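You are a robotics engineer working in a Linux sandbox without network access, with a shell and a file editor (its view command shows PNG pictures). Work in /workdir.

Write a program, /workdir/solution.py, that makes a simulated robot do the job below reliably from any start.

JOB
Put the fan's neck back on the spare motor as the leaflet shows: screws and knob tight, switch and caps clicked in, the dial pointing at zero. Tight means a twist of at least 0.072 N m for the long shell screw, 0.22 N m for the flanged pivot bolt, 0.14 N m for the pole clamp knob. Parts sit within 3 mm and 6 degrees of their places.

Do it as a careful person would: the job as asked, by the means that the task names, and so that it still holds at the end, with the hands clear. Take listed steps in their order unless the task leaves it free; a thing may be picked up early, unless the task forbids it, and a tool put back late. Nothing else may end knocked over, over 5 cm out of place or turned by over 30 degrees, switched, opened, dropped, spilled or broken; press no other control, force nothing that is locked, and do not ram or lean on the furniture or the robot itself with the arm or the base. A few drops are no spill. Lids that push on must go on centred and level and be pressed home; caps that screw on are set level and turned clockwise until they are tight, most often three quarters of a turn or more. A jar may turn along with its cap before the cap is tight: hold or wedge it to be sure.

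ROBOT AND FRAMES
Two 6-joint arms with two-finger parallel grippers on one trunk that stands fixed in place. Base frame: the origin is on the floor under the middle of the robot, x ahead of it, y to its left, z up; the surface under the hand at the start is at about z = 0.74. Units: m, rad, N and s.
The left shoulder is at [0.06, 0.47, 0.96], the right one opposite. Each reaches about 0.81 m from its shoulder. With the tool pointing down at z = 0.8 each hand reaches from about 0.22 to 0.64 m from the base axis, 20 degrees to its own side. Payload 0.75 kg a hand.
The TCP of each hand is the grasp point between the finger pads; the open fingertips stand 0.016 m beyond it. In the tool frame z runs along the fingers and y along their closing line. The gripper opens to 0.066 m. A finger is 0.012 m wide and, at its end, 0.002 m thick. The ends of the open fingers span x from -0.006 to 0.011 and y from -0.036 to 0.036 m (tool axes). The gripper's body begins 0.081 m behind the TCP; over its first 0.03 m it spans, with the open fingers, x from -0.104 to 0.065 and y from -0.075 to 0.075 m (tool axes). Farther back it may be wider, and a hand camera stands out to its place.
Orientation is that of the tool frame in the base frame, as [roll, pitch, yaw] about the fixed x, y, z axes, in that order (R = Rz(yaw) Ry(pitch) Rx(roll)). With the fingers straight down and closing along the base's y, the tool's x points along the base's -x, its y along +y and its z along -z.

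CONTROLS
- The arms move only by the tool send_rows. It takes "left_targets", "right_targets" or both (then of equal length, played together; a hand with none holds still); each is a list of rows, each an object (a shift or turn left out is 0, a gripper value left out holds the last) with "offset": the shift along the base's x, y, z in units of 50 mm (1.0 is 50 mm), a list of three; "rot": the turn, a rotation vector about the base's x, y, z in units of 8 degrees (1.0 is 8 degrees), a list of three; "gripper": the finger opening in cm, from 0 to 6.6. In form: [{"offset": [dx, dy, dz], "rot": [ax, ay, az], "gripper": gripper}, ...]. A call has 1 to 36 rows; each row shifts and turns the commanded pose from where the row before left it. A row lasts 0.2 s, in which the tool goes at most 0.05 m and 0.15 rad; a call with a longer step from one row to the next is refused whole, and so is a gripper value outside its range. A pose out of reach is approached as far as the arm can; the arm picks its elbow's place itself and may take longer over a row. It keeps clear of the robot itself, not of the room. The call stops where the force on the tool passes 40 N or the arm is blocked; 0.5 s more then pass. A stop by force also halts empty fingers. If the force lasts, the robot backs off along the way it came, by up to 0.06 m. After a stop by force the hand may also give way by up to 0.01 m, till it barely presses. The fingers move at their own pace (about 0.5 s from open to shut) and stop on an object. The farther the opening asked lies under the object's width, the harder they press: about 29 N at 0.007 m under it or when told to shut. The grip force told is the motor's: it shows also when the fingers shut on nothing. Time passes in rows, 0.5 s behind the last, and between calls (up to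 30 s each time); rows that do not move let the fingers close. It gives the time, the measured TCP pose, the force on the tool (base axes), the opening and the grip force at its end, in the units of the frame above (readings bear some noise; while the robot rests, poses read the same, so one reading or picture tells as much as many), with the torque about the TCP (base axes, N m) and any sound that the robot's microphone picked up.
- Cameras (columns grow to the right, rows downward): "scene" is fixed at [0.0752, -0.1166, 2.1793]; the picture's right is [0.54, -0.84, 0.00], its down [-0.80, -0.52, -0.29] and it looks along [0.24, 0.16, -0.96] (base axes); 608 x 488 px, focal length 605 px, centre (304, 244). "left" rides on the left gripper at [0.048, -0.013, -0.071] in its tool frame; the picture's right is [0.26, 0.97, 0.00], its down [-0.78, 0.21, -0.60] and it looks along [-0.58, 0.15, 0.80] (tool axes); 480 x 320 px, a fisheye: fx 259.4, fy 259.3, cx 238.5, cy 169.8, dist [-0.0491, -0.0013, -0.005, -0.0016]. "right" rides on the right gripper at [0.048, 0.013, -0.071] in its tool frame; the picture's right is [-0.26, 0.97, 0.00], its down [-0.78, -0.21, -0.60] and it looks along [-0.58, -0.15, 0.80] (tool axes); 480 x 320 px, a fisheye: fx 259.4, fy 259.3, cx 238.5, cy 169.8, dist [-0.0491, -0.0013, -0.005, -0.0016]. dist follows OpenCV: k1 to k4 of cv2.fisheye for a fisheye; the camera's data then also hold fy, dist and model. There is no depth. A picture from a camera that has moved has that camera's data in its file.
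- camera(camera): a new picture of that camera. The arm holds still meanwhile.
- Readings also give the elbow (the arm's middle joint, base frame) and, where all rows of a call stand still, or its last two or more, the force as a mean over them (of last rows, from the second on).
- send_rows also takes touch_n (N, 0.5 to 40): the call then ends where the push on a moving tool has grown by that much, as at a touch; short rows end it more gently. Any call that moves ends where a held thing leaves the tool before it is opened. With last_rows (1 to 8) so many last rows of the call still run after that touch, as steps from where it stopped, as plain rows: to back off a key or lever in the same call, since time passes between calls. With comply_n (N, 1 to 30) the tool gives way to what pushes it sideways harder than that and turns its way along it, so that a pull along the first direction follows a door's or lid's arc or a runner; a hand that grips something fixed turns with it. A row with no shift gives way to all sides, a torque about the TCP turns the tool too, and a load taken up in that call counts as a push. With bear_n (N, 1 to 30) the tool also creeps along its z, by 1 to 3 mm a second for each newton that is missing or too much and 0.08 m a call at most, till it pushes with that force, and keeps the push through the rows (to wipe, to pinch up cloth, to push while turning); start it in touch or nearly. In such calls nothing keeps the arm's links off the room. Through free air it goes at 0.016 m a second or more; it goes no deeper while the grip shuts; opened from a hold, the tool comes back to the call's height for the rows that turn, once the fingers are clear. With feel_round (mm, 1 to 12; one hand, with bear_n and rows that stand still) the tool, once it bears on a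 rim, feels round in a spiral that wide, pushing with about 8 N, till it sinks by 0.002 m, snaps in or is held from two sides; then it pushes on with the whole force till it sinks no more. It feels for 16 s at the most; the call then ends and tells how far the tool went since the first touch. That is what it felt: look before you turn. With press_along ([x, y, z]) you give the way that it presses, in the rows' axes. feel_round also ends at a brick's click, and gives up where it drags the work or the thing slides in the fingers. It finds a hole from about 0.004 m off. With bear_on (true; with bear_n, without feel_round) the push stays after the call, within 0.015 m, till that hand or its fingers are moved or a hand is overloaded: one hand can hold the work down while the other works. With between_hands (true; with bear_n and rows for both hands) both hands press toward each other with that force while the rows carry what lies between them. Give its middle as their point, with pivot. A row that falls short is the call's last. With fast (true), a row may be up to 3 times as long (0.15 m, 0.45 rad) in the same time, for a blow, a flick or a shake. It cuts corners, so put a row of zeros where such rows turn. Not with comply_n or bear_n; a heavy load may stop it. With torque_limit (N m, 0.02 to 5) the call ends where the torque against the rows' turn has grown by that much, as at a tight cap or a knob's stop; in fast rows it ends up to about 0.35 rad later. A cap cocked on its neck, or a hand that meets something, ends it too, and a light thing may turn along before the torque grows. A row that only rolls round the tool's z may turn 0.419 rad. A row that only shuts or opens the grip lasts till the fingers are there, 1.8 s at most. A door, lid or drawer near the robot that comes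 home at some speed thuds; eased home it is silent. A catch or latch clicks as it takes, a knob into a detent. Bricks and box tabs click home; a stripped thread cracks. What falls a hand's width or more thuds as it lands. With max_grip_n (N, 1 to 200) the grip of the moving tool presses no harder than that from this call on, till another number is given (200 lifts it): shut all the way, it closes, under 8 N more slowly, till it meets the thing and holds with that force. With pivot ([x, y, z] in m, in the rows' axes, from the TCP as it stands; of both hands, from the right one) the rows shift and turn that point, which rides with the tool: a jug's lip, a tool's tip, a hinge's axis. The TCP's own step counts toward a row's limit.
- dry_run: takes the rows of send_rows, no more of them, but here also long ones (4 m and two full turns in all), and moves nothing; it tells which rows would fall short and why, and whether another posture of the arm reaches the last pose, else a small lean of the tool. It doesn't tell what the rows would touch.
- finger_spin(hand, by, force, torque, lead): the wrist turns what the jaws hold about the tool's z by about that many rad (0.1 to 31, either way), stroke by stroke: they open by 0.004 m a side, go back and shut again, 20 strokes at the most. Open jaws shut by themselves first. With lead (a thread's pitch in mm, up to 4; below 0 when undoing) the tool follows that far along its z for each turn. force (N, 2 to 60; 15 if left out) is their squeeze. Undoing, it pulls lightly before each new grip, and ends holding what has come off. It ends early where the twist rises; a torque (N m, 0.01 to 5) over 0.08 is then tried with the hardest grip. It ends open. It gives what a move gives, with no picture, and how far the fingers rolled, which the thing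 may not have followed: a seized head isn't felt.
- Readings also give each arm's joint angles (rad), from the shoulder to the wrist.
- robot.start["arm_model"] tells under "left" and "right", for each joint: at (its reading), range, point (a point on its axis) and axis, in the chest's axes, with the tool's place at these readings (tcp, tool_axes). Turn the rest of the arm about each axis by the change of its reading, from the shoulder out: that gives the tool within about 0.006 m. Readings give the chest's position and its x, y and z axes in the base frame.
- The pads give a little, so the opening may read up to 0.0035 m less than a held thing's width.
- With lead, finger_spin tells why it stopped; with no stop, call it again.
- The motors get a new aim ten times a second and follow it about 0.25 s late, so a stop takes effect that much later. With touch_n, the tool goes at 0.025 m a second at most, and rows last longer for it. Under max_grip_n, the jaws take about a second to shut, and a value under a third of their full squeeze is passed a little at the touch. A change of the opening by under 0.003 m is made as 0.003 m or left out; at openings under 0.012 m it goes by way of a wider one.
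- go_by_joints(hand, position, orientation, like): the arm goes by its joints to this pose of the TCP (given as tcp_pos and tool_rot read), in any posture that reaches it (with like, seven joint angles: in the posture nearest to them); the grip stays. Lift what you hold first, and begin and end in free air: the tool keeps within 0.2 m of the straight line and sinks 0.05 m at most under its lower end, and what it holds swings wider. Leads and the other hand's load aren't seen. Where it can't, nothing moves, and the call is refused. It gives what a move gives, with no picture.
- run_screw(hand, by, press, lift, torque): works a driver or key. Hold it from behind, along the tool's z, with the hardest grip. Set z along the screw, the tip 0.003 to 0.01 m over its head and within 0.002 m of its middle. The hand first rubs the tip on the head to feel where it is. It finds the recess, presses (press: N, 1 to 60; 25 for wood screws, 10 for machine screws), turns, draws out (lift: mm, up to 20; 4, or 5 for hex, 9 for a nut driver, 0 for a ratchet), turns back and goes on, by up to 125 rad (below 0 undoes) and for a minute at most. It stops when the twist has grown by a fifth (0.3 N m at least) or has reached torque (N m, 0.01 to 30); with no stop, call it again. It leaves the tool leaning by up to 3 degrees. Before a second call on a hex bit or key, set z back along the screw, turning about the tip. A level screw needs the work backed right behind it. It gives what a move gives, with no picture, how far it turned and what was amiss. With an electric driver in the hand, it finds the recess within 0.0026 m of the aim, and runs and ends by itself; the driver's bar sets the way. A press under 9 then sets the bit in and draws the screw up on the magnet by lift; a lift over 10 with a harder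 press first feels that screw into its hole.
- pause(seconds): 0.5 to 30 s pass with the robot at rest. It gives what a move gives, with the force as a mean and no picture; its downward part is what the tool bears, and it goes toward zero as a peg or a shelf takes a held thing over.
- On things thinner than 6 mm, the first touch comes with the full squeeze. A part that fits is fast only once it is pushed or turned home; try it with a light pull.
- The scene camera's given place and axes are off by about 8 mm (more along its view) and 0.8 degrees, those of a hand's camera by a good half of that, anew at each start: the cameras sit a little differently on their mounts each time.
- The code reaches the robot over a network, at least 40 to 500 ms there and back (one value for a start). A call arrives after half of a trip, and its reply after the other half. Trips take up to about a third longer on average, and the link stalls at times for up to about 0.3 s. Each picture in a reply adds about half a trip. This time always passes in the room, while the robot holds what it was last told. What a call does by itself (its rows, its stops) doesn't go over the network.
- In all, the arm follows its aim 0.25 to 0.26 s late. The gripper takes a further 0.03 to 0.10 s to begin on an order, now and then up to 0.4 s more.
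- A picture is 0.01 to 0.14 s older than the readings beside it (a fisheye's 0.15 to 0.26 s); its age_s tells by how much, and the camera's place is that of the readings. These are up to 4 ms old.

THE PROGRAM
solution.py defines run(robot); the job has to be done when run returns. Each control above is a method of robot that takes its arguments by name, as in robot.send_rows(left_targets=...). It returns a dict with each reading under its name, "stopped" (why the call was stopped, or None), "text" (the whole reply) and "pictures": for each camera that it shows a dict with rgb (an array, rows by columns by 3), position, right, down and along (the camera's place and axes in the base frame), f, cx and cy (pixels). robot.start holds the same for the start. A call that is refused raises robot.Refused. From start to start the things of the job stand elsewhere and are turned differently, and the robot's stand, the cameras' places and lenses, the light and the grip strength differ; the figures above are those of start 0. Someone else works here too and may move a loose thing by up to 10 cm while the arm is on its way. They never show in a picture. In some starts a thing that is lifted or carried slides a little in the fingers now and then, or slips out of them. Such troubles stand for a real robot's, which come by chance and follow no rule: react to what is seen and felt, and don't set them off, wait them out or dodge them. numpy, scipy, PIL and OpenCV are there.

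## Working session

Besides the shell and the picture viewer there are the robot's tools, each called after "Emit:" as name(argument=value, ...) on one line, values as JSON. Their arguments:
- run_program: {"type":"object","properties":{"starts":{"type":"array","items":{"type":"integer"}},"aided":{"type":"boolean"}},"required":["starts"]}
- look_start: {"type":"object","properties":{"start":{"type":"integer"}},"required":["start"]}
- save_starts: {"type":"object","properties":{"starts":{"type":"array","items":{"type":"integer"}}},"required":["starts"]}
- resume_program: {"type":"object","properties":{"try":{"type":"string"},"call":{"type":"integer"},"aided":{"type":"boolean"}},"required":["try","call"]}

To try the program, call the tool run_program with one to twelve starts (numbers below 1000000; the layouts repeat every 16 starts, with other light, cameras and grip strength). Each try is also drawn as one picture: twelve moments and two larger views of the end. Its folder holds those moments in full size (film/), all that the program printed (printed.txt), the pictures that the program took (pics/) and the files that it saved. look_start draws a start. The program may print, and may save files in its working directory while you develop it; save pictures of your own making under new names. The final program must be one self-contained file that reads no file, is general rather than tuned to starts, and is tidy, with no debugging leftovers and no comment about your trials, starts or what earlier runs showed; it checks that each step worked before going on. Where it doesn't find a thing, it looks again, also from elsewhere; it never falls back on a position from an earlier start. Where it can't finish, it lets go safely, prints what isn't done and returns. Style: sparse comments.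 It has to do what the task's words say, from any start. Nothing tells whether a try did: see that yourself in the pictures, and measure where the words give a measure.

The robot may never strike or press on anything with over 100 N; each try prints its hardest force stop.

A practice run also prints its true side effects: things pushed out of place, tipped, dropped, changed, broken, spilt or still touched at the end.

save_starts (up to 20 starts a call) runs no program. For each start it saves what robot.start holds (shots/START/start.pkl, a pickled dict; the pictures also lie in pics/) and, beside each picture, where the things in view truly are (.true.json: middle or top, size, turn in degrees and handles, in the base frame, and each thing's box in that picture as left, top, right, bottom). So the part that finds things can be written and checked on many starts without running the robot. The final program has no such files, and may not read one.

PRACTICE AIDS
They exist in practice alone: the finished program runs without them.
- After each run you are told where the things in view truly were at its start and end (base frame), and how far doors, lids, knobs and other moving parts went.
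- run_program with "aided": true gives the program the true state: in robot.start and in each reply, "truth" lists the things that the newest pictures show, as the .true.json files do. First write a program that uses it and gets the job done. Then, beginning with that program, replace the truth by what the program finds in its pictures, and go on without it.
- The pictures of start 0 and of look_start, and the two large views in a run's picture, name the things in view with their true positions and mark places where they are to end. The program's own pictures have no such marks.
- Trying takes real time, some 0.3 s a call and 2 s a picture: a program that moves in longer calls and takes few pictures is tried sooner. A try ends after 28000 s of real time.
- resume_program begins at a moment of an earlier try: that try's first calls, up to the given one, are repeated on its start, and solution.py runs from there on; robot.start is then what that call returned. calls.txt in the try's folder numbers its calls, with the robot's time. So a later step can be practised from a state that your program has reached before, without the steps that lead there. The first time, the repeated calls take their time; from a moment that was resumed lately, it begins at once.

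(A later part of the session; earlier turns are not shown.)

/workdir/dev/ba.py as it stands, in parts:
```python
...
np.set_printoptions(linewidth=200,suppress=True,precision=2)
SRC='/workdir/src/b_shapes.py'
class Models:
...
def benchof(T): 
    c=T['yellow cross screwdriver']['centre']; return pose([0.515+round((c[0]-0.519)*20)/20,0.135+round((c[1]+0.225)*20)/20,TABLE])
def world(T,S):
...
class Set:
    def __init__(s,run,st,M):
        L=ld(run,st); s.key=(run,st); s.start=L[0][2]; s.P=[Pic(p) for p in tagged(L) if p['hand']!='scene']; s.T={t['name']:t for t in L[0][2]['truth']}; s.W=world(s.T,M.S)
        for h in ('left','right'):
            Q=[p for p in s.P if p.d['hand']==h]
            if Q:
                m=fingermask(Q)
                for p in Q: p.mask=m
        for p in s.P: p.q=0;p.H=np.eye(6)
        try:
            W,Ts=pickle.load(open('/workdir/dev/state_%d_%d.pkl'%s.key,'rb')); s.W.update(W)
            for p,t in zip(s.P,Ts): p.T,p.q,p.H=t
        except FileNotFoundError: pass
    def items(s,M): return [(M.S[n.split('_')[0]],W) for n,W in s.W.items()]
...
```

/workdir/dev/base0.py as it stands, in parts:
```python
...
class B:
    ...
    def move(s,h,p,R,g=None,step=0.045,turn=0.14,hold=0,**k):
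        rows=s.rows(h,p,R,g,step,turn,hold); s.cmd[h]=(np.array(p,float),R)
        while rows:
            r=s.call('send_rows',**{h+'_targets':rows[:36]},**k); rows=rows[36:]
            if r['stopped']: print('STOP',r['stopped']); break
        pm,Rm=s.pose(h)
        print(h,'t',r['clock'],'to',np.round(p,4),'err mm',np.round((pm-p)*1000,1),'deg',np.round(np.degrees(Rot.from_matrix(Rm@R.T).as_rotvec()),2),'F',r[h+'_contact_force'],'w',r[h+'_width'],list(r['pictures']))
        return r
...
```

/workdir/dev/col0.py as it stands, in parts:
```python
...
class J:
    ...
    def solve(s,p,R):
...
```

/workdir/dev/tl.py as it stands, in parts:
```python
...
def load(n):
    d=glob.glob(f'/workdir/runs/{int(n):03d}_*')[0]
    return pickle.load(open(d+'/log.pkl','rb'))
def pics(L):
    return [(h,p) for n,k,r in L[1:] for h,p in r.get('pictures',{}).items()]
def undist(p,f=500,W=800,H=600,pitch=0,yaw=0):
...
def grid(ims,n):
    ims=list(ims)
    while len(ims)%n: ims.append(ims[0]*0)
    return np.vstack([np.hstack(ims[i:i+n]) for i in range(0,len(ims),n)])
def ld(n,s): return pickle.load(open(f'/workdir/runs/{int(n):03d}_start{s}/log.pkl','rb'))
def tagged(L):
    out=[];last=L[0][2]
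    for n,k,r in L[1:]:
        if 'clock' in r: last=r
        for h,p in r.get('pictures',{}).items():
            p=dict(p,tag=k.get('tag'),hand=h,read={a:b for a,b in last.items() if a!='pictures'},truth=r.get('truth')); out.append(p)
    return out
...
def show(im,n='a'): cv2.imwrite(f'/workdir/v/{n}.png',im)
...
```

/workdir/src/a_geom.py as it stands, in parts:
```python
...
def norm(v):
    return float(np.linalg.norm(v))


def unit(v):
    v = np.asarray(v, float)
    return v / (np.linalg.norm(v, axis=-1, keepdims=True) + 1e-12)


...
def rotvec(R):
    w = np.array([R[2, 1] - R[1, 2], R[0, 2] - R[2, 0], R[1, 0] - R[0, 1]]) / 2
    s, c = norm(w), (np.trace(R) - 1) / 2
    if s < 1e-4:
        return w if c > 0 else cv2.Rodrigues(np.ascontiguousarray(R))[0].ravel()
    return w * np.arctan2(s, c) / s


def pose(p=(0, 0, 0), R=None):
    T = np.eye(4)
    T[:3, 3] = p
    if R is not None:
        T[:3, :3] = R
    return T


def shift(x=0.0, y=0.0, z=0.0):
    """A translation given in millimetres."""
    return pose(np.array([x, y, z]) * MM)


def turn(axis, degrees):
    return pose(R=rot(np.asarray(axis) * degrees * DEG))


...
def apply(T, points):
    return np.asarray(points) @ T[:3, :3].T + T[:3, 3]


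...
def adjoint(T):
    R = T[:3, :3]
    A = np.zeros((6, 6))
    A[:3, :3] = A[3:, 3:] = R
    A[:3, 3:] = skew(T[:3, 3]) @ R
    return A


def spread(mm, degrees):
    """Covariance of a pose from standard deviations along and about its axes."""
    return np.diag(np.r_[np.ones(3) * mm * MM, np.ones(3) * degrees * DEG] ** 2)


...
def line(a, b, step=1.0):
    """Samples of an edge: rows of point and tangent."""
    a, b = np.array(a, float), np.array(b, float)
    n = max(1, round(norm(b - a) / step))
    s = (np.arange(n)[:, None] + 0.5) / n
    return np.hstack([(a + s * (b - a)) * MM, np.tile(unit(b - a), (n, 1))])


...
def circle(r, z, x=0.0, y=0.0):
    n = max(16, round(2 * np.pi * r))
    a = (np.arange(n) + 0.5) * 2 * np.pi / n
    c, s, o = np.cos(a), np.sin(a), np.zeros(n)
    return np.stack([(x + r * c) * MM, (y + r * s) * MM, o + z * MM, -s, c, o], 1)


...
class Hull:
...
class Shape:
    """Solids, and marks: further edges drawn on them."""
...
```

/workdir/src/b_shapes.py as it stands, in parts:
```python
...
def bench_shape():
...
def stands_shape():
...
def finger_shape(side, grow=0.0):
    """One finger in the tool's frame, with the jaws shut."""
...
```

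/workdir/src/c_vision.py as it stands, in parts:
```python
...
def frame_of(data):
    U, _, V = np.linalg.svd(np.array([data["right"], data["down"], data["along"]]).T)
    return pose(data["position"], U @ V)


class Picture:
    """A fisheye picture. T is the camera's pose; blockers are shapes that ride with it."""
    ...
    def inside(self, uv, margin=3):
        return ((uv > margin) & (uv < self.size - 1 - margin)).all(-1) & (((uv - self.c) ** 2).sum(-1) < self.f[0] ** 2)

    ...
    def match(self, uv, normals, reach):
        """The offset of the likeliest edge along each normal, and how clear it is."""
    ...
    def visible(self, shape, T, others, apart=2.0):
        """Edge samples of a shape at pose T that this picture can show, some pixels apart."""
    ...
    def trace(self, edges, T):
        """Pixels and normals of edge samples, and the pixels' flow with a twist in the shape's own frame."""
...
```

```bash
cd /workdir; cat > src/d_arm.py <<'E'


# ---------------------------------------------------------------- an arm

DOWN = turn(EY, 180)
PAD = np.array([3.0, 0, 13.0]) * MM
WIDEST = 66 * MM
REACH = 0.6
# A joint trails its aim by PLAY in the way it last moved, and gives by 1 / STIFFNESS under a torque.
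PLAY = np.array([2.5, 15.0, 5.0, 2.0, 3.0, 3.0]) * 1e-3
STIFFNESS = np.array([200.0, 430, 430, 100, 100, 50])
# Doubt about the arm's base, its joints' zeros and the camera's mount.
DOUBT = np.r_[np.array([20, 20, 7]) * MM, np.array([0.4, 0.4, 2, 0.6, 0.6, 0.6, 2.5, 2.5, 2.5]) * DEG, [3.5 * MM] * 3, [0.45 * DEG] * 3]
FINGERS = {side: finger_shape(side) for side in (1, -1)}
FAT_FINGERS = {side: finger_shape(side, 0.9) for side in (1, -1)}


class Trouble(Exception):
    """A step went otherwise than planned."""


def spun(axis, angles):
    """Rotations about one coordinate axis, as a stack of poses."""
    i, j = (axis + 1) % 3, (axis + 2) % 3
    T = np.zeros(np.shape(angles) + (4, 4)) + np.eye(4)
    T[..., i, i] = T[..., j, j] = np.cos(angles)
    T[..., j, i] = np.sin(angles)
    T[..., i, j] = -T[..., j, i]
    return T


def small_log(T):
    w = [T[..., 2, 1] - T[..., 1, 2], T[..., 0, 2] - T[..., 2, 0], T[..., 1, 0] - T[..., 0, 1]]
    return np.concatenate([T[..., :3, 3], np.stack(w, -1) / 2], -1)


def lifted(T, height):
    return pose(EZ * height) @ T


def between(A, B, share):
    return pose(A[:3, 3] + share * (B[:3, 3] - A[:3, 3]), rot(share * rotvec(B[:3, :3] @ A[:3, :3].T)) @ A[:3, :3])


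class Arm:
    """Kinematics, calibration and motion. Poses are true ones; joint values are as the motors read them."""

    def __init__(self, robot, side):
        self.robot, self.side = robot, side
        model, chest = robot.start["arm_model"][side], np.array(robot.start["chest position"])
        self.shoulder, elbow, wrist = np.array(model["point"])[[1, 3, 5]] + chest
        tool = pose(model["tcp"] + chest, np.array(model["tool_axes"]).T)
        self.links = norm(elbow - self.shoulder), norm(wrist - elbow), norm(tool[:3, 3] - wrist)
        self.errors, self.doubt, self.sightings = np.zeros(18), np.diag(DOUBT ** 2), []
        real = [0, 1, 3, 4, 5, 6]
        q = self.nominal_joints(tool)
        self.signs = np.sign((self.jacobian(q)[3:].T * np.array(model["axis"])[real]).sum(1))
        self.zeros = q - self.signs * np.array(model["at"])[real]
        self.limits = np.sort(self.zeros + self.signs * np.array(model["range"])[real].T, 0) + [[0.05], [-0.05]]
        self.read(robot.start)
        self.mount = inv(self.nominal(self.q)) @ frame_of(robot.start["pictures"][side])
        self.aim, self.way, self.lag = self.q, np.zeros(6), np.zeros(6)
        self.in_step, self.held, self.grasp = False, None, None

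    # kinematics

    def chain(self, q):
        """Frames at the elbow, the wrist and the tool."""
        upper, fore, hand = (pose(EX * length) for length in self.links)
        elbow = pose(self.shoulder) @ spun(2, q[..., 0]) @ spun(1, q[..., 1]) @ upper
        wrist = elbow @ spun(1, q[..., 2]) @ fore
        return elbow, wrist, wrist @ spun(0, q[..., 3]) @ spun(1, q[..., 4]) @ spun(0, q[..., 5]) @ (hand @ spun(1, np.pi / 2))

    def nominal(self, q):
        return self.chain(q)[2]

    def nominal_joints(self, T):
        upper, fore, hand = self.links
        v = T[..., :3, 3] - hand * T[..., :3, 2] - self.shoulder
        waist = np.arctan2(v[..., 1], v[..., 0])
        elbow = np.arccos(np.clip(((v * v).sum(-1) - upper ** 2 - fore ** 2) / (2 * upper * fore), -1, 1))
        shoulder = -np.arctan2(v[..., 2], np.hypot(v[..., 0], v[..., 1])) - np.arctan2(fore * np.sin(elbow), upper + fore * np.cos(elbow))
        M = spun(1, -shoulder - elbow) @ spun(2, -waist) @ T @ spun(1, -np.pi / 2)
        wrist = np.arctan2(M[..., 1, 0], -M[..., 2, 0]), np.arccos(np.clip(M[..., 0, 0], -1, 1)), np.arctan2(M[..., 0, 1], M[..., 0, 2])
        return np.stack([waist, shoulder, elbow, *wrist], -1)

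    def base(self, errors):
        return pose(self.shoulder) @ exp(errors[:6]) @ pose(-self.shoulder)

    def true(self, q, errors=None):
        errors = self.errors if errors is None else errors
        return self.base(errors) @ self.nominal(q + errors[6:12])

    def joints(self, T):
        return self.nominal_joints(inv(self.base(self.errors)) @ T) - self.errors[6:12]

    def stretch(self, q):
        upper, fore, _ = self.links
        return np.sqrt(upper ** 2 + fore ** 2 + 2 * upper * fore * np.cos(q[..., 2]))

    def allows(self, q):
        within = ((q > self.limits[0]) & (q < self.limits[1])).all(-1)
        return within & (self.stretch(q) < REACH) & (self.stretch(q) > 0.17) & (q[..., 4] > 0.2) & (np.abs(q[..., [0, 3]]) < 1.9).all(-1)

    def jacobian(self, q, point=(0, 0, 0)):
        """How a point of the tool moves and turns with each joint, in the room's axes."""
        T = self.true(q + np.vstack([np.zeros(6), np.eye(6) * 1e-6])) @ pose(point)
        return adjoint(pose(R=T[0, :3, :3])) @ small_log(inv(T[0]) @ T[1:]).T / 1e-6

    @property
    def tool(self):
        return self.true(self.q)

    # calibration

    def eye(self, q, errors=None):
        """The camera's pose in the room, or without joint values in the tool's frame."""
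        errors = self.errors if errors is None else errors
        mount = self.mount @ exp(errors[12:])
        return mount if q is None else self.true(q, errors) @ mount

    def eye_jacobian(self, q):
        back = np.linalg.inv(self.eye(q))
        return np.stack([small_log(back @ self.eye(q, self.errors + e)) for e in np.eye(18) * 1e-6], -1) / 1e-6

    def sight(self, picture, shape, T, others, carried=False, **search):
        """Learns where the camera truly is from a shape whose pose T is known, in the room or on the tool."""
        q = None if carried else picture.q
        A = adjoint(inv(T) @ picture.T)
        J = self.eye_jacobian(q)
        fit = Fit(shape, T, A @ (2 * J @ self.doubt @ J.T + spread(0.4, 0.12)) @ A.T, [picture], others, **search)
        if fit.count > 60 and fit.score > 0.27:
            information = 0.3 * A.T @ fit.information @ A
            information = np.linalg.solve(np.eye(6) + information @ spread(0.15, 0.05), information)
            self.sightings.append((q, self.eye(q) @ inv(picture.T) @ T @ inv(fit.T) @ picture.T, information))
            self.calibrate()
            self.place(picture)
        return fit

    def calibrate(self):
        groups = [[s for s in self.sightings if (s[0] is None) == carried] for carried in (False, True)]
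        for _ in range(3):
            H, b = np.diag(DOUBT ** -2), -self.errors / DOUBT ** 2
            for group in filter(None, groups):
                q, seen, information = zip(*group)
                q = None if q[0] is None else np.array(q)
                miss = small_log(np.linalg.inv(self.eye(q)) @ np.array(seen))
                J = np.broadcast_to(self.eye_jacobian(q), (len(miss), 6, 18))
                chi = np.einsum("ni,nij,nj->n", miss, information, miss)
                weighted = J.transpose(0, 2, 1) @ (np.array(information) / np.sqrt(1 + chi / 8)[:, None, None])
                H, b = H + (weighted @ J).sum(0), b + (weighted @ miss[..., None]).sum(0)[:, 0]
            self.doubt = np.linalg.inv(H)
            self.errors = self.errors + self.doubt @ b

    def place(self, picture):
        picture.T = self.eye(picture.q)
        back = inv(self.eye(None))
        picture.blockers = [(FAT_FINGERS[s], back @ pose(EY * s * picture.width / 2)) for s in (1, -1)]

    def picture(self):
        picture = Picture(self.robot.camera(camera=self.side)["pictures"][self.side])
        picture.q, picture.width, picture.arm = self.nominal_joints(picture.T @ inv(self.mount)), self.width, self
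        self.q = picture.q
        self.place(picture)
        return picture

    def sight_fingers(self, picture):
        solids = [Hull(s.corners / MM + [0, side * picture.width / MM / 2, 0], i == 0)
                  for side in (1, -1) for i, s in enumerate(FINGERS[side].solids)]
        picture.blockers = []
        fit = self.sight(picture, Shape(solids), self.true(picture.q), [], carried=True, blurs=(6, 3, 1, 1), reaches=(5, 3, 2, 1.5))
        self.place(picture)
        return fit

    # motion

    def read(self, reply):
        roll, pitch, yaw = reply[self.side + "_tool_rot"]
        self.q = self.nominal_joints(pose(reply[self.side + "_tcp_pos"]) @ spun(2, yaw) @ spun(1, pitch) @ spun(0, roll))
        self.width = reply[self.side + "_width"]
        self.force, self.torque = np.array(reply[self.side + "_contact_force"]), np.array(reply[self.side + "_ft_torque"])
        self.told = reply.get("text", "")

    def jump(self, q):
        """Goes by the joints, after which the aim is known exactly."""
        T = self.nominal(q)
        angles = np.arctan2(T[2, 1], T[2, 2]), -np.arcsin(T[2, 0]), np.arctan2(T[1, 0], T[0, 0])
        reply = self.robot.go_by_joints(hand=self.side, position=T[:3, 3].tolist(), orientation=np.array(angles).tolist(),
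                                        like=np.insert((q - self.zeros) * self.signs, 2, 0).tolist())
        self.read(reply)
        self.aim, self.way, self.in_step = q, np.clip((q - self.q) / PLAY, -1, 1), not reply["stopped"]

    def play(self, aims, opening=None):
        """Sends joint aims as rows."""
        for first in range(0, len(aims), 36):
            part = np.array(aims[first:first + 36])
            T = self.nominal(np.vstack([self.aim, part]))
            rows = [{"offset": ((B[:3, 3] - A[:3, 3]) / 0.05).round(9).tolist(),
                     "rot": (rotvec(B[:3, :3] @ A[:3, :3].T) / (8 * DEG)).round(9).tolist()} for A, B in zip(T, T[1:])]
            if opening is not None:
                rows[0]["gripper"] = float(np.clip(opening * 100, 0, 6.6))
            reply = self.robot.send_rows(**{self.side + "_targets": rows})
            self.read(reply)
            self.aim = part[-1]
            if "out of reach" in self.told:
                self.in_step = False
            if reply["stopped"]:
                self.aim, self.way, self.lag, self.in_step = self.q, np.zeros(6), np.zeros(6), False
                raise Trouble(f"the {self.side} arm was stopped")

    def follow(self, path, opening=None, rest=0, free=True):
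        """Moves the joints along a path. In free air, what they fall short by is made up for in the next move."""
        aims = []
        for before, q in zip([self.q, *path], path):
            self.way = np.clip(self.way + (q - before) / 0.0005, -1, 1)
            aims.append(q + self.lag + PLAY * self.way)
        self.play(aims + aims[-1:] * rest, opening)
        if free:
            self.lag = np.clip(self.aim - self.q - PLAY * self.way, -0.04, 0.04)

    def grip(self, opening):
        self.play([self.aim], opening)

    def paced(self, a, b):
        """A straight way in joint space, cut into rows."""
        shares = np.linspace(0, 1, 41)
        T = self.nominal(a + shares[:, None] * (b - a))
        steps = small_log(np.linalg.inv(T[:-1]) @ T[1:])
        time = np.r_[0, np.cumsum(np.maximum(np.linalg.norm(steps[:, :3], axis=1) / 0.032, np.linalg.norm(steps[:, 3:], axis=1) / 0.1))]
        return list(a + np.interp(np.linspace(0, time[-1], int(time[-1]) + 2)[1:], time, shares)[:, None] * (b - a))

    def glide(self, T, pace=6 * MM, **how):
        """Moves the tool in a straight line."""
        start = self.tool
        way = log(inv(start) @ T)
        n = 1 + int(max(norm(way[:3]) / pace, norm(way[3:]) / 0.08))
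        path = self.joints(np.array([between(start, T, (i + 1) / n) for i in range(n)]))
        if (self.stretch(path) > REACH + 4 * MM).any() or np.abs(np.diff([self.q, *path], axis=0)).max() > 1:
            raise Trouble("that lies out of reach")
        self.follow(list(path), **how)

    def settle(self, T, point=PAD, within=0.3 * MM, tries=6):
        """Brings a point of the tool onto its place in T: sideways by the wrist, whose steps are the finest."""
        for _ in range(tries):
            miss = apply(T, point) - apply(self.tool, point)
            twist = rotvec(T[:3, :3] @ self.tool[:3, :3].T)[2]
            level = -2.5 * within < miss[2] < 1.5 * MM
            if norm(miss[:2]) < within and level and abs(twist) < 0.4 * DEG:
                break
            J = self.jacobian(self.q, point)
            joints, rows = ([3, 4, 5], [0, 1, 5]) if level else ([1, 3, 4, 5], [0, 1, 2, 5])
            step = np.zeros(6)
            A = J[np.ix_(rows, joints)]
            step[joints] = np.linalg.solve(A.T @ A + 0.02 ** 2 * np.eye(len(joints)), A.T @ np.r_[miss, 0, 0, twist][rows])
            self.follow([self.q + step * (np.abs(step) > 0.0007)])
        return norm((apply(T, point) - apply(self.tool, point))[:2])
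E
cat > dev/lib.py <<'E'
import glob,re,sys,time,pickle,json,os
sys.path.insert(0,'/workdir/dev')
def source(): return re.sub(r'~(?=-?\d)','',''.join(open(f).read() for f in sorted(glob.glob('/workdir/src/[a-y]_*.py'))))
open('/tmp/built.py','w').write(source()); exec(compile(source(),'/tmp/built.py','exec'))
from tl import ld,tagged,grid,lab,show
np.set_printoptions(linewidth=220,suppress=True,precision=2)
class Stub:
    class Refused(Exception): pass
    def __init__(s,start): s.start=start; s.next=None
    def camera(s,camera): return {'pictures':{camera:s.next}}
def replay(arm,d):
    arm.robot.next=d; arm.width=d['read'][arm.side+'_width']; return arm.picture()
def overlay(p,items,k=2,crop=None,size=None,others=()):
    uv=[p.trace(p.visible(sh,T,[it for j,it in enumerate(items) if j!=i]+list(others),1.5 if k>4 else 3),T)[0] for i,(sh,T) in enumerate(items)]
    uv=np.vstack(uv) if uv else np.zeros((0,2))
    H,W=p.rgb.shape[:2]; c=np.array([(W-1)/2,(H-1)/2]) if crop is None else np.array(crop); size=size or (int(W*k),int(H*k))
    M=np.array([[-k,0,size[0]/2+k*c[0]],[0,-k,size[1]/2+k*c[1]]],float)
    im=cv2.warpAffine(p.rgb[:,:,::-1].copy(),M,size,flags=cv2.INTER_CUBIC)
    for q in uv@M[:,:2].T+M[:,2]: cv2.circle(im,tuple(np.round(q*8).astype(int)),6,(255,255,0),-1,cv2.LINE_AA,3)
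    return im
E
cat > dev/t1.py <<'E'
# offline calibration test + finger fit
from lib import *
a,b=bench_shape(),stands_shape(); JIG=Shape(a.solids+b.solids,a.marks+b.marks)
out=[]
for st in (0,11,7):
    L=ld(5,st); R=Stub(L[0][2]); T={t['name']:t for t in L[0][2]['truth']}; c=T['yellow cross screwdriver']['centre']
    B=pose([0.51+round((c[0]-0.519)*20)/20,0.13+round((c[1]+0.225)*20)/20,TABLE])
    for h in ('left','right'):
        arm=Arm(R,h); P=[]; sc=[]; t0=time.time()
        for d in tagged(L):
            if d['hand']!=h: continue
            p=replay(arm,d); n=len(arm.sightings); T0=p.T
            f=arm.sight(p,JIG,B,[],blurs=(8,4,2,1) if n<2 else (3,1) if n<6 else (1,),reaches=(5,3,2,1.5) if n<6 else (3,2,1.5)); p.maps={}; P.append(p)
            sc.append('%.2f/%.1f'%(f.score,norm(p.T[:3,3]-T0[:3,3])*1000))
        print(st,h,'%.2fs'%((time.time()-t0)/len(P)),*sc); print('  ',np.round(arm.errors*1000).astype(int),np.sqrt(np.diag(arm.doubt))[12:]*1000)
        out+=[(arm.eye(None),d) for d in [d for d in tagged(L) if d['hand']==h][::6]]
        if (st,h)==(0,'left'): out+=[(arm.eye(None),d) for d in tagged(ld(6,0))[:6]]*2
pickle.dump(out,open('fing.pkl','wb'))
E
cd dev; export OMP_NUM_THREADS=1 OPENBLAS_NUM_THREADS=1; python t1.py
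```

```text
0 left 0.06s 0.50/5.8 0.51/3.4 0.53/0.3 0.43/0.9 0.49/0.1 0.51/0.3 0.51/0.3 0.53/0.1 0.45/3.1 0.52/0.7 0.53/0.1 0.56/0.3 0.58/0.1 0.54/0.1 0.52/0.2 0.49/0.1 0.50/0.0 0.45/0.1 0.00/0.0 0.00/0.0 0.47/0.1 0.00/0.0 0.33/0.0 0.32/0.1 0.34/0.0 0.41/0.1 0.49/0.0 0.48/0.0 0.49/0.0 0.49/0.1 0.49/0.1 0.52/0.0 0.46/0.0 0.50/0.1 0.54/0.0
   [ -4   2  -1  -3  -3   3   0   9  -7 -15 -13  68   2  -3  -1   8  -9  -5] [0.41 0.21 0.27 0.46 4.57 6.18]
0 right 0.06s 0.46/5.1 0.49/1.2 0.52/3.6 0.40/1.0 0.48/0.1 0.47/0.2 0.49/0.3 0.46/0.6 0.50/0.3 0.42/0.1 0.54/0.1 0.44/0.1 0.47/0.1 0.52/0.1 0.57/0.1 0.62/0.1 0.58/0.0 0.49/0.1 0.49/0.1 0.48/0.0 0.42/0.0 0.51/0.1 0.46/0.0 0.47/0.0 0.50/0.1 0.52/0.1
   [ -3   1  -1   3  10   0   0  -3 -13  -6  -1  25   2   0   2  -5   0   0] [0.39 0.2  0.21 0.54 4.62 6.16]
11 left 0.05s 0.56/11.9 0.50/1.7 0.60/4.8 0.59/0.5 0.51/0.5 0.57/0.3 0.54/0.4 0.58/0.3 0.62/0.5 0.52/0.3 0.51/0.3 0.52/0.1 0.55/0.1 0.60/0.0 0.55/0.1 0.52/0.0 0.56/0.0 0.53/0.1 0.56/0.0 0.61/0.0 0.60/0.0 0.53/0.0 0.58/0.1 0.53/0.0 0.69/0.1 0.00/0.0 0.00/0.0 0.87/0.0 0.15/0.0 0.64/0.0
   [ -7  -2  -2  -1  -2 -11  -1   6  -9  44 -30  42   0  -3  -5   0  -1   1] [0.43 0.21 0.27 0.46 4.59 6.17]
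11 right 0.05s 0.43/6.1 0.48/1.5 0.51/0.7 0.62/4.7 0.44/0.2 0.55/0.6 0.48/0.7 0.48/0.1 0.64/0.8 0.68/0.1 0.49/0.1 0.47/0.1
   [ 9  1  0  0  0  4  0  3 -2 -7 42  2  1 -5  1  1  5  3] [0.44 0.5  0.49 0.95 4.63 6.19]
7 left 0.05s 0.51/6.5 0.58/3.5 0.53/2.0 0.45/0.5 0.48/0.1 0.49/0.2 0.48/0.3 0.62/1.2 0.39/0.1 0.52/0.1 0.40/0.6 0.49/0.6 0.48/0.0 0.53/0.2 0.54/0.1 0.45/0.0 0.48/0.1 0.57/0.0 0.52/0.1 0.53/0.1 0.47/0.0 0.57/0.0 0.48/0.0 0.47/0.1 0.42/0.1 0.00/0.0 0.00/0.0 0.07/0.0 0.18/0.0 0.43/0.0 0.46/0.0 0.48/0.1 0.46/0.0 0.57/0.0 0.49/0.0 0.38/0.0
   [ -2  -2  -1   2  -4 -18  -2   7  -4  63  -4 -40  -1   4  -6 -10   5   2] [0.39 0.22 0.28 0.45 4.62 6.15]
7 right 0.06s 0.52/13.1 0.52/0.8 0.47/0.8 0.44/0.7 0.49/0.1 0.35/2.5 0.52/0.3 0.48/0.1 0.46/0.4 0.48/7.1 0.49/0.7 0.44/0.1 0.55/0.1 0.49/0.1 0.63/0.1 0.59/0.1 0.57/0.1 0.50/0.3
   [-12  -3  -1   2  -2  -9  -1   5  -4  38 -56 -46   7  -5  -3  -4   0  -4] [0.45 0.35 0.31 0.8  4.62 6.17]
```

```bash
cd /workdir/dev; export OMP_NUM_THREADS=1 OPENBLAS_NUM_THREADS=1; cat > t2.py <<'E'
from lib import *
D=pickle.load(open('fing.pkl','rb')); P=[]
for M,d in D:
    p=Picture(d); p.T=M; p.w=d['read'][d['hand']+'_width']*1000; p.h=d['hand']; P.append(p)
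# lines: near-outer, near-inner, far-inner, tip inner edge, tip near edge
x=np.array([8.6,-1.8,14.4,16,2,0,20,-7,5,20.5,22.]); x0=x.copy()
def E(x,p):
    near,far,nz,fz,th,ty,rn,rf,ri,ro,rs=x; out=[]
    for s in (1,-1):
        for a,b,n in (((near,ty+th,nz),(rs,ro,-41),40),((near,ty,nz),(rn,ri,-41),20),((far,ty,fz),(rf,ri,-41),40),((near,ty,nz),(far,ty,fz),10),((near,ty,nz),(near,ty+th,nz),3)):
            a,b=[(np.array(v)+[0,p.w/2,0])*[1,s,1]*MM for v in (a,b)]; t=np.linspace(0.1 if n<20 else 0.02,0.9,n)[:,None]; out.append(np.c_[a+t*(b-a),np.tile(unit(b-a),(n,1))])
    return np.vstack(out)
for R in (8,6,4,3,2,2):
    H=np.eye(11)/1.5**2; b=(x0-x)/1.5**2; rr=[]
    for p in P:
        if p.w<5: continue
        uv,n,_=p.trace(E(x,p),np.eye(4)); d,w=p.match(uv,n,R); w=w*p.inside(uv)/(1+(d/(0.4*R))**2)*0.2
        J=np.stack([((p.trace(E(x+e*.01,p),np.eye(4))[0]-uv)*n).sum(1)/.01 for e in np.eye(11)],1); H+=J.T@(J*w[:,None]); b+=J.T@(w*d); rr.append(np.sqrt((w*d*d).sum()/w.sum()))
    x=x+np.linalg.solve(H,b); print(R,x,np.mean(rr))
print(np.sqrt(np.diag(np.linalg.inv(H))))
f='/workdir/src/b_shapes.py'; t=open(f).read()
t=re.sub(r'(near, far, near_z, far_z, thick = ).*',lambda m:m[1]+', '.join('%.1f'%v for v in x[:5]),t); t=re.sub(r'(root_out, root_side = ).*',lambda m:m[1]+', '.join('%.1f'%v for v in x[5:]),t); open(f,'w').write(t)
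exec(source())
show(grid([overlay(p,[(FINGERS[s],shift(y=s*p.w/2)) for s in (1,-1)],k=3,crop=(240,170),size=(720,400)) for p in (P[8],P[10],P[20],P[-1])],2))
E
python t2.py
```

```text
8 [ 9.36 -2.88 13.94 15.84  0.82 -0.25 20.25 -5.99  4.43 24.63 20.32] 2.0418038707018678
6 [ 9.49 -3.22 13.9  15.61  0.61 -0.32 20.24 -5.92  4.32 25.51 19.9 ] 1.5931291711827222
4 [ 9.42 -3.22 13.97 15.22  0.74 -0.37 20.12 -6.15  4.38 25.58 19.81] 1.2552018621603254
3 [ 9.34 -3.15 13.94 14.99  0.94 -0.42 20.06 -6.42  4.47 25.6  19.73] 1.0242134566556762
2 [ 9.25 -3.05 13.85 14.76  1.16 -0.47 20.05 -6.66  4.56 25.57 19.71] 0.7578340168849143
2 [ 9.17 -2.99 13.82 14.64  1.35 -0.5  20.06 -6.84  4.62 25.58 19.69] 0.740121451628713
[0.14 0.17 0.33 0.38 0.21 0.06 0.13 0.28 0.11 0.33 0.15]
```

View /workdir/v/a.png

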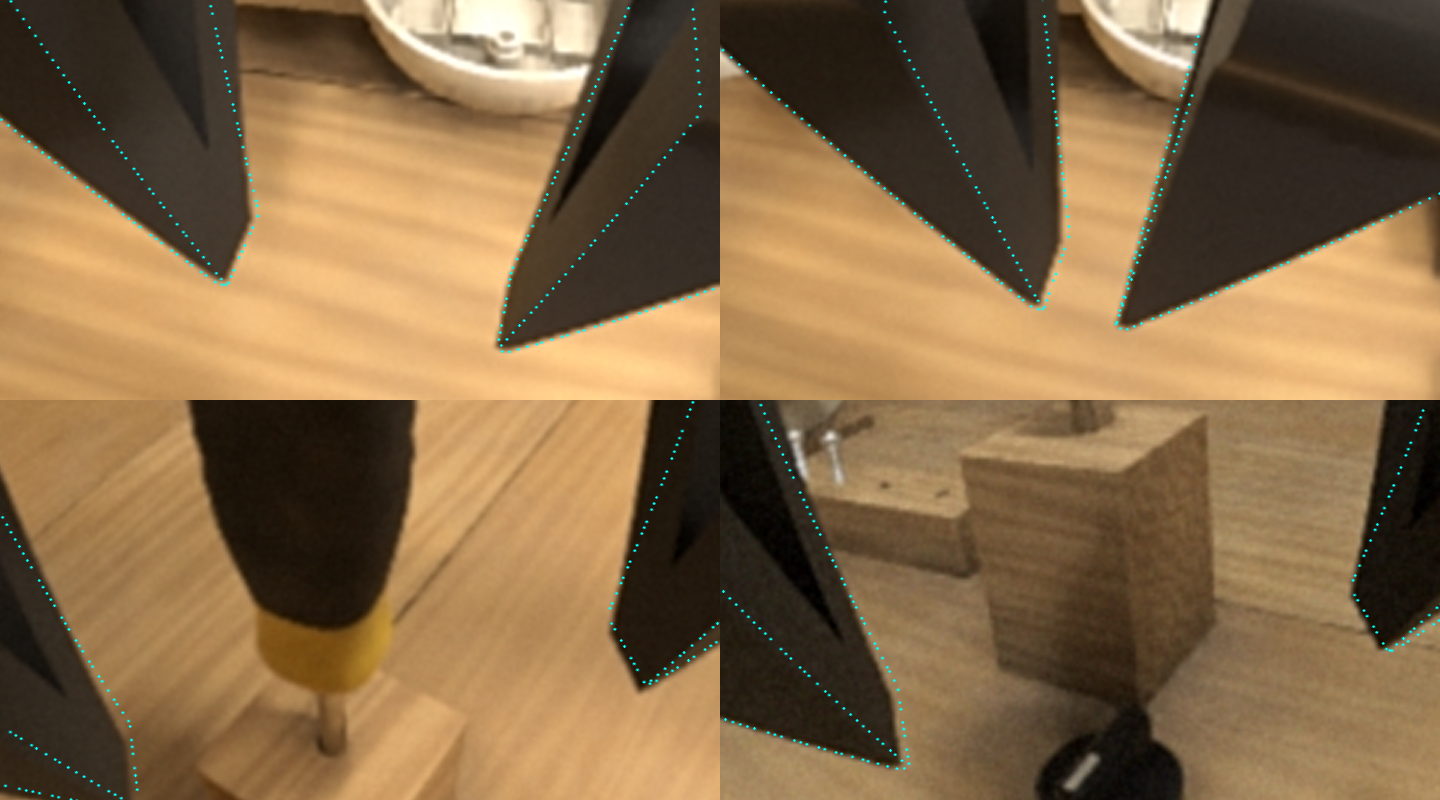

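```bash
cd /workdir/dev; export OMP_NUM_THREADS=1 OPENBLAS_NUM_THREADS=1; python - <<'E'
t=open('t2.py').read()
a=t.index('for R in'); b=t.index("print(np.sqrt(np.diag")
t=t[:a]+'''keys=sorted({p.T.tobytes() for p in P})
for p in P: p.g=keys.index(p.T.tobytes()); p.M=p.T
Z=np.zeros((len(keys),6)); sd=np.r_[[1.5]*11,np.tile([2e-4,2e-4,3e-4,1e-3,1e-3,8e-3],len(keys))]; x=np.array([9.2,-2.8,14,15.5,1.3,-.4,20,-6.8,4.6,23,20.5]); x0=x.copy()
for R in (5,4,4,3,3,3,2,2,2,1.5,1.5):
    H=np.diag(sd**-2); b=np.r_[x0-x,-Z.ravel()]/sd**2; rr=[]
    for p in P:
        if p.w<5: continue
        p.T=inv(exp(Z[p.g]))@p.M
        uv,n,F=p.trace(E(x,p),np.eye(4)); d,w=p.match(uv,n,R); w=w**2*p.inside(uv)/(1+(d/(0.4*R))**2)*0.2
        J=np.zeros((len(uv),len(sd))); J[:,:11]=np.stack([((p.trace(E(x+e*.01,p),np.eye(4))[0]-uv)*n).sum(1)/.01 for e in np.eye(11)],1); J[:,11+6*p.g:17+6*p.g]=np.einsum('ni,nij->nj',n,F)
        H+=J.T@(J*w[:,None]); b+=J.T@(w*d); rr.append(np.sqrt((w*d*d).sum()/w.sum()))
    dx=np.linalg.solve(H,b); x=x+dx[:11]; Z+=dx[11:].reshape(-1,6)
print(R,x,np.mean(rr)); print(Z*1000)
'''+t[b:].replace('inv(H))))','inv(H)))[:11])')
open('t2.py','w').write(t)
E
python t2.py; python - <<'E'
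import json,glob
import numpy as np
N={'toothed tilt ring':'ring','red fibre washer':'wash','grey pivot cap':'cap','black capacitor':'capa','orange terminal block':'term','black pole sleeve':'slv','rotary speed switch':'sw','pointer dial':'dial','lower neck shell':'low','upper neck shell':'up','rubber cord bush':'bush','flanged pivot bolt':'bolt','pole clamp knob':'knob'}
for s in range(16):
    T={}
    for k in ('scene','left','right'):
        for t in json.load(open(f'/workdir/shots/{s}/pics/000_{k}.true.json'))['things']: T[t['name']]=t
    print(s,' '.join('%s %d,%d'%(v,T[k]['centre'][0]*100+.5,round(T[k]['centre'][1]*100)) for k,v in N.items() if k in T))
E
```

```text
1.5 [ 8.6  -3.38 15.43 15.32  1.82 -0.16 19.73 -9.04  5.23 25.97 19.98] 0.3083148283867019
[[-0.45  0.24 -0.3  -0.16  0.22 -5.02]
 [ 0.16  0.05 -0.03 -0.07 -0.01  1.11]
 [ 0.68 -0.08  0.49  0.06 -0.26  6.88]
 [-0.38  0.4  -0.27 -0.12 -0.25  3.3 ]
 [ 0.4   0.46  0.46 -0.21 -0.04  0.27]
 [-0.48 -0.15 -0.26  0.04  0.37  6.19]]
[0.18 0.23 0.37 0.42 0.21 0.08 0.18 0.43 0.15 0.39 0.17]
0 ring 46,-15 wash 31,-10 cap 36,-18 capa 44,-3 term 65,-18 slv 28,14 sw 51,5 dial 36,-9 low 42,26 up 37,48 bush 26,-22 bolt 44,7 knob 56,-13
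1 ring 45,-10 wash 29,-10 cap 45,-18 capa 56,4 term 47,21 slv 31,10 sw 48,-4 dial 37,-12 low 40,30 up 35,46 bush 46,2 bolt 35,-19 knob 59,-21
2 ring 54,13 wash 35,3 cap 45,-22 capa 34,-3 term 40,-1 slv 34,41 sw 46,12 dial 47,-5 low 48,42 up 42,60 bush 27,15 bolt 51,14 knob 60,-10
3 ring 46,-20 wash 23,3 cap 38,-6 capa 28,22 term 41,21 slv 39,4 sw 43,12 dial 46,3 low 34,43 up 31,63 bush 30,7 bolt 53,-2 knob 59,4
4 ring 35,-10 wash 33,-3 cap 41,4 capa 30,25 term 47,-7 slv 28,35 sw 48,16 dial 40,11 low 43,47 up 46,65 bush 53,24 bolt 31,7 knob 51,11
5 ring 30,-8 wash 32,-14 cap 40,-10 capa 43,-30 term 52,5 slv 31,21 sw 47,-5 dial 44,-23 low 40,30 up 43,45 bush 48,-14 bolt 38,12 knob 63,-20
6 ring 32,7 wash 23,6 cap 36,-18 capa 27,27 term 46,-20 slv 53,16 sw 42,14 dial 41,3 low 37,45 up 39,61 bush 30,16 knob 44,3
7 ring 30,3 wash 27,-10 cap 36,-4 capa 45,-3 term 44,9 slv 40,2 sw 52,11 dial 46,-17 low 41,39 up 44,63 bush 29,13 bolt 41,10 knob 64,-3
8 ring 30,-19 wash 27,-4 cap 38,2 capa 51,32 term 44,-4 slv 62,4 sw 47,12 dial 53,-20 low 36,34 up 35,56 bush 31,1 bolt 32,-3 knob 50,-6
9 ring 37,-17 wash 33,-3 cap 30,8 capa 58,5 term 49,-17 slv 36,36 sw 44,20 dial 43,11 low 40,46 up 42,66 bush 48,1 bolt 26,-10 knob 58,-4
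10 ring 45,-34 wash 27,-19 cap 32,-33 capa 62,-20 term 48,-8 slv 64,-6 sw 47,-2 dial 47,-17 low 36,25 up 43,46 bush 42,-10 bolt 32,-8 knob 60,-26
11 ring 48,-15 wash 35,-1 cap 28,4 capa 44,47 term 47,21 slv 33,-8 sw 48,14 dial 47,6 low 58,46 up 42,65 bush 35,18 bolt 31,4 knob 47,-2
12 ring 30,-2 wash 38,-1 cap 44,-16 capa 49,-3 term 30,20 slv 63,3 sw 50,12 dial 40,-7 low 42,33 up 36,58 bush 40,-27 bolt 32,4 knob 64,-11
13 ring 70,-31 wash 33,-33 cap 39,-24 capa 38,-40 term 33,12 slv 66,-20 sw 48,-8 dial 50,-26 low 49,17 up 40,38 bolt 66,-27 knob 48,-19
14 ring 35,-32 wash 44,-14 cap 27,-8 capa 57,1 term 29,16 slv 45,-38 sw 47,5 dial 42,-8 low 42,30 up 47,56 bush 52,0 bolt 41,-26 knob 65,-16
15 ring 39,-28 wash 31,-8 cap 37,-11 capa 38,6 term 38,-3 slv 26,28 sw 45,5 dial 43,-11 low 45,37 up 33,56 bush 29,12 bolt 54,-9 knob 53,-16
```

```bash
cd /workdir
ls src dev; tail -18 src/b_shapes.py; grep -n "def bench_shape" -A24 src/b_shapes.py | sed 's/~//g'
```

```text
dev:
a2.py
a3.py
a4.py
a5.py
a6.py
a7.py
a8.py
am.pkl
am.py
am2.py
am3.py
ba.py
base0.py
col0.py
e1.py
e2.py
e3.py
e4.py
fing.pkl
fr.py
kin0.py
lib.py
sfm.py
state_5_0.pkl
state_5_11.pkl
state_5_7.pkl
t1.py
t2.py
tl.py
vis0.py

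src:
a_geom.py
b_shapes.py
c_vision.py
d_arm.py

def sleeve_shape():
    half = ~26.5
    return Shape([tube(~15.9, -half, half, 13.0)])


def finger_shape(side, grow=0.0):
    """One finger in the tool's frame, with the jaws shut."""
    near, far, near_z, far_z, thick = 8.6, -3.4, 15.4, 15.3, 1.8
    tip_y, root_near, root_far, root_in, root_out, root_side = -0.2, 19.7, -9.0, 5.2, 26.0, 20.0
    blade = [(near, tip_y, near_z), (far, tip_y, far_z), (near, tip_y + thick, near_z), (far, tip_y + thick, far_z),
             (root_near, root_in, -41), (root_far, root_in, -41), (root_side, root_out, -41), (root_far, root_out, -41)]
    knuckle = [(x, y, z) for y in (4.5, 24.5) for x, z in ((-7, -41), (21, -40.5), (27, -45), (30, -53), (27, -66), (-11, -66))]
    solids = []
    for corners in (np.array(blade), np.array(knuckle)):
        corners = np.vstack([corners + np.array(c) * grow for c in itertools.product((-1, 1), repeat=3)]) if grow else corners
        solids.append(Hull(corners * [1, side, 1], drawn=not solids and not grow))
    return Shape(solids)
10:def bench_shape():
11-    plate, seat, lug_top, post_top, cheek, gap = 9.4, 55.8, 57.7, 79.2, 71.9, 19.9
12-    saddle, side, lug, under = (-167.4, -145.7), 33.0, 18.8, 48.5
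13-    step, mount = 40.1, 26.4
14-    solids = [
15-        box((-175.3, step), 91.0, (0, plate)),
16-        box((step, 181.0), (-71.6, 87.4), (0, plate)),
17-        box((-99.5, -44.5), 59.0, (plate, 45.4)),
18-        box(saddle, 2 * gap, (plate, seat), False),
19-        box(saddle, (gap, side), (plate, cheek)),
20-        box(saddle, (-side, -gap), (plate, cheek)),
21-        box((-13.5, 13.1), 30.8, (plate, under)),
22-        tube(lug, under, lug_top),
23-        box((10.0, mount), 28.0, (under, lug_top), False),
24-        tube(7.3, lug_top, post_top, 3.2),
25-        box((mount, 51.5), (-33.2, 28.8), (47.9, 102.2)),
26-        Lathe([(0, -82), (40, -82), (58, -60), (64, 0), (68, 72), (0, 72)], shift(108, 0, 66) @ turn(EX, 90), drawn=False),
27-        tube(22, 60, 90, place=shift(108, 0, 66) @ turn(EX, 90), drawn=False),
28-        tube(4, 60, 155, place=shift(108, 0, 66) @ turn(EX, 90), drawn=False),
29-    ]
30-    head, apart = 3.7, 37.9
31-    marks = [circle(head, plate + 0.3, x, y) for x in (-129.6, 20.5) for y in (-apart, apart)]
32-    marks += [line((x, -gap, seat), (x, gap, seat)) for x in saddle]
33-    return Shape(solids, marks)
34-
```

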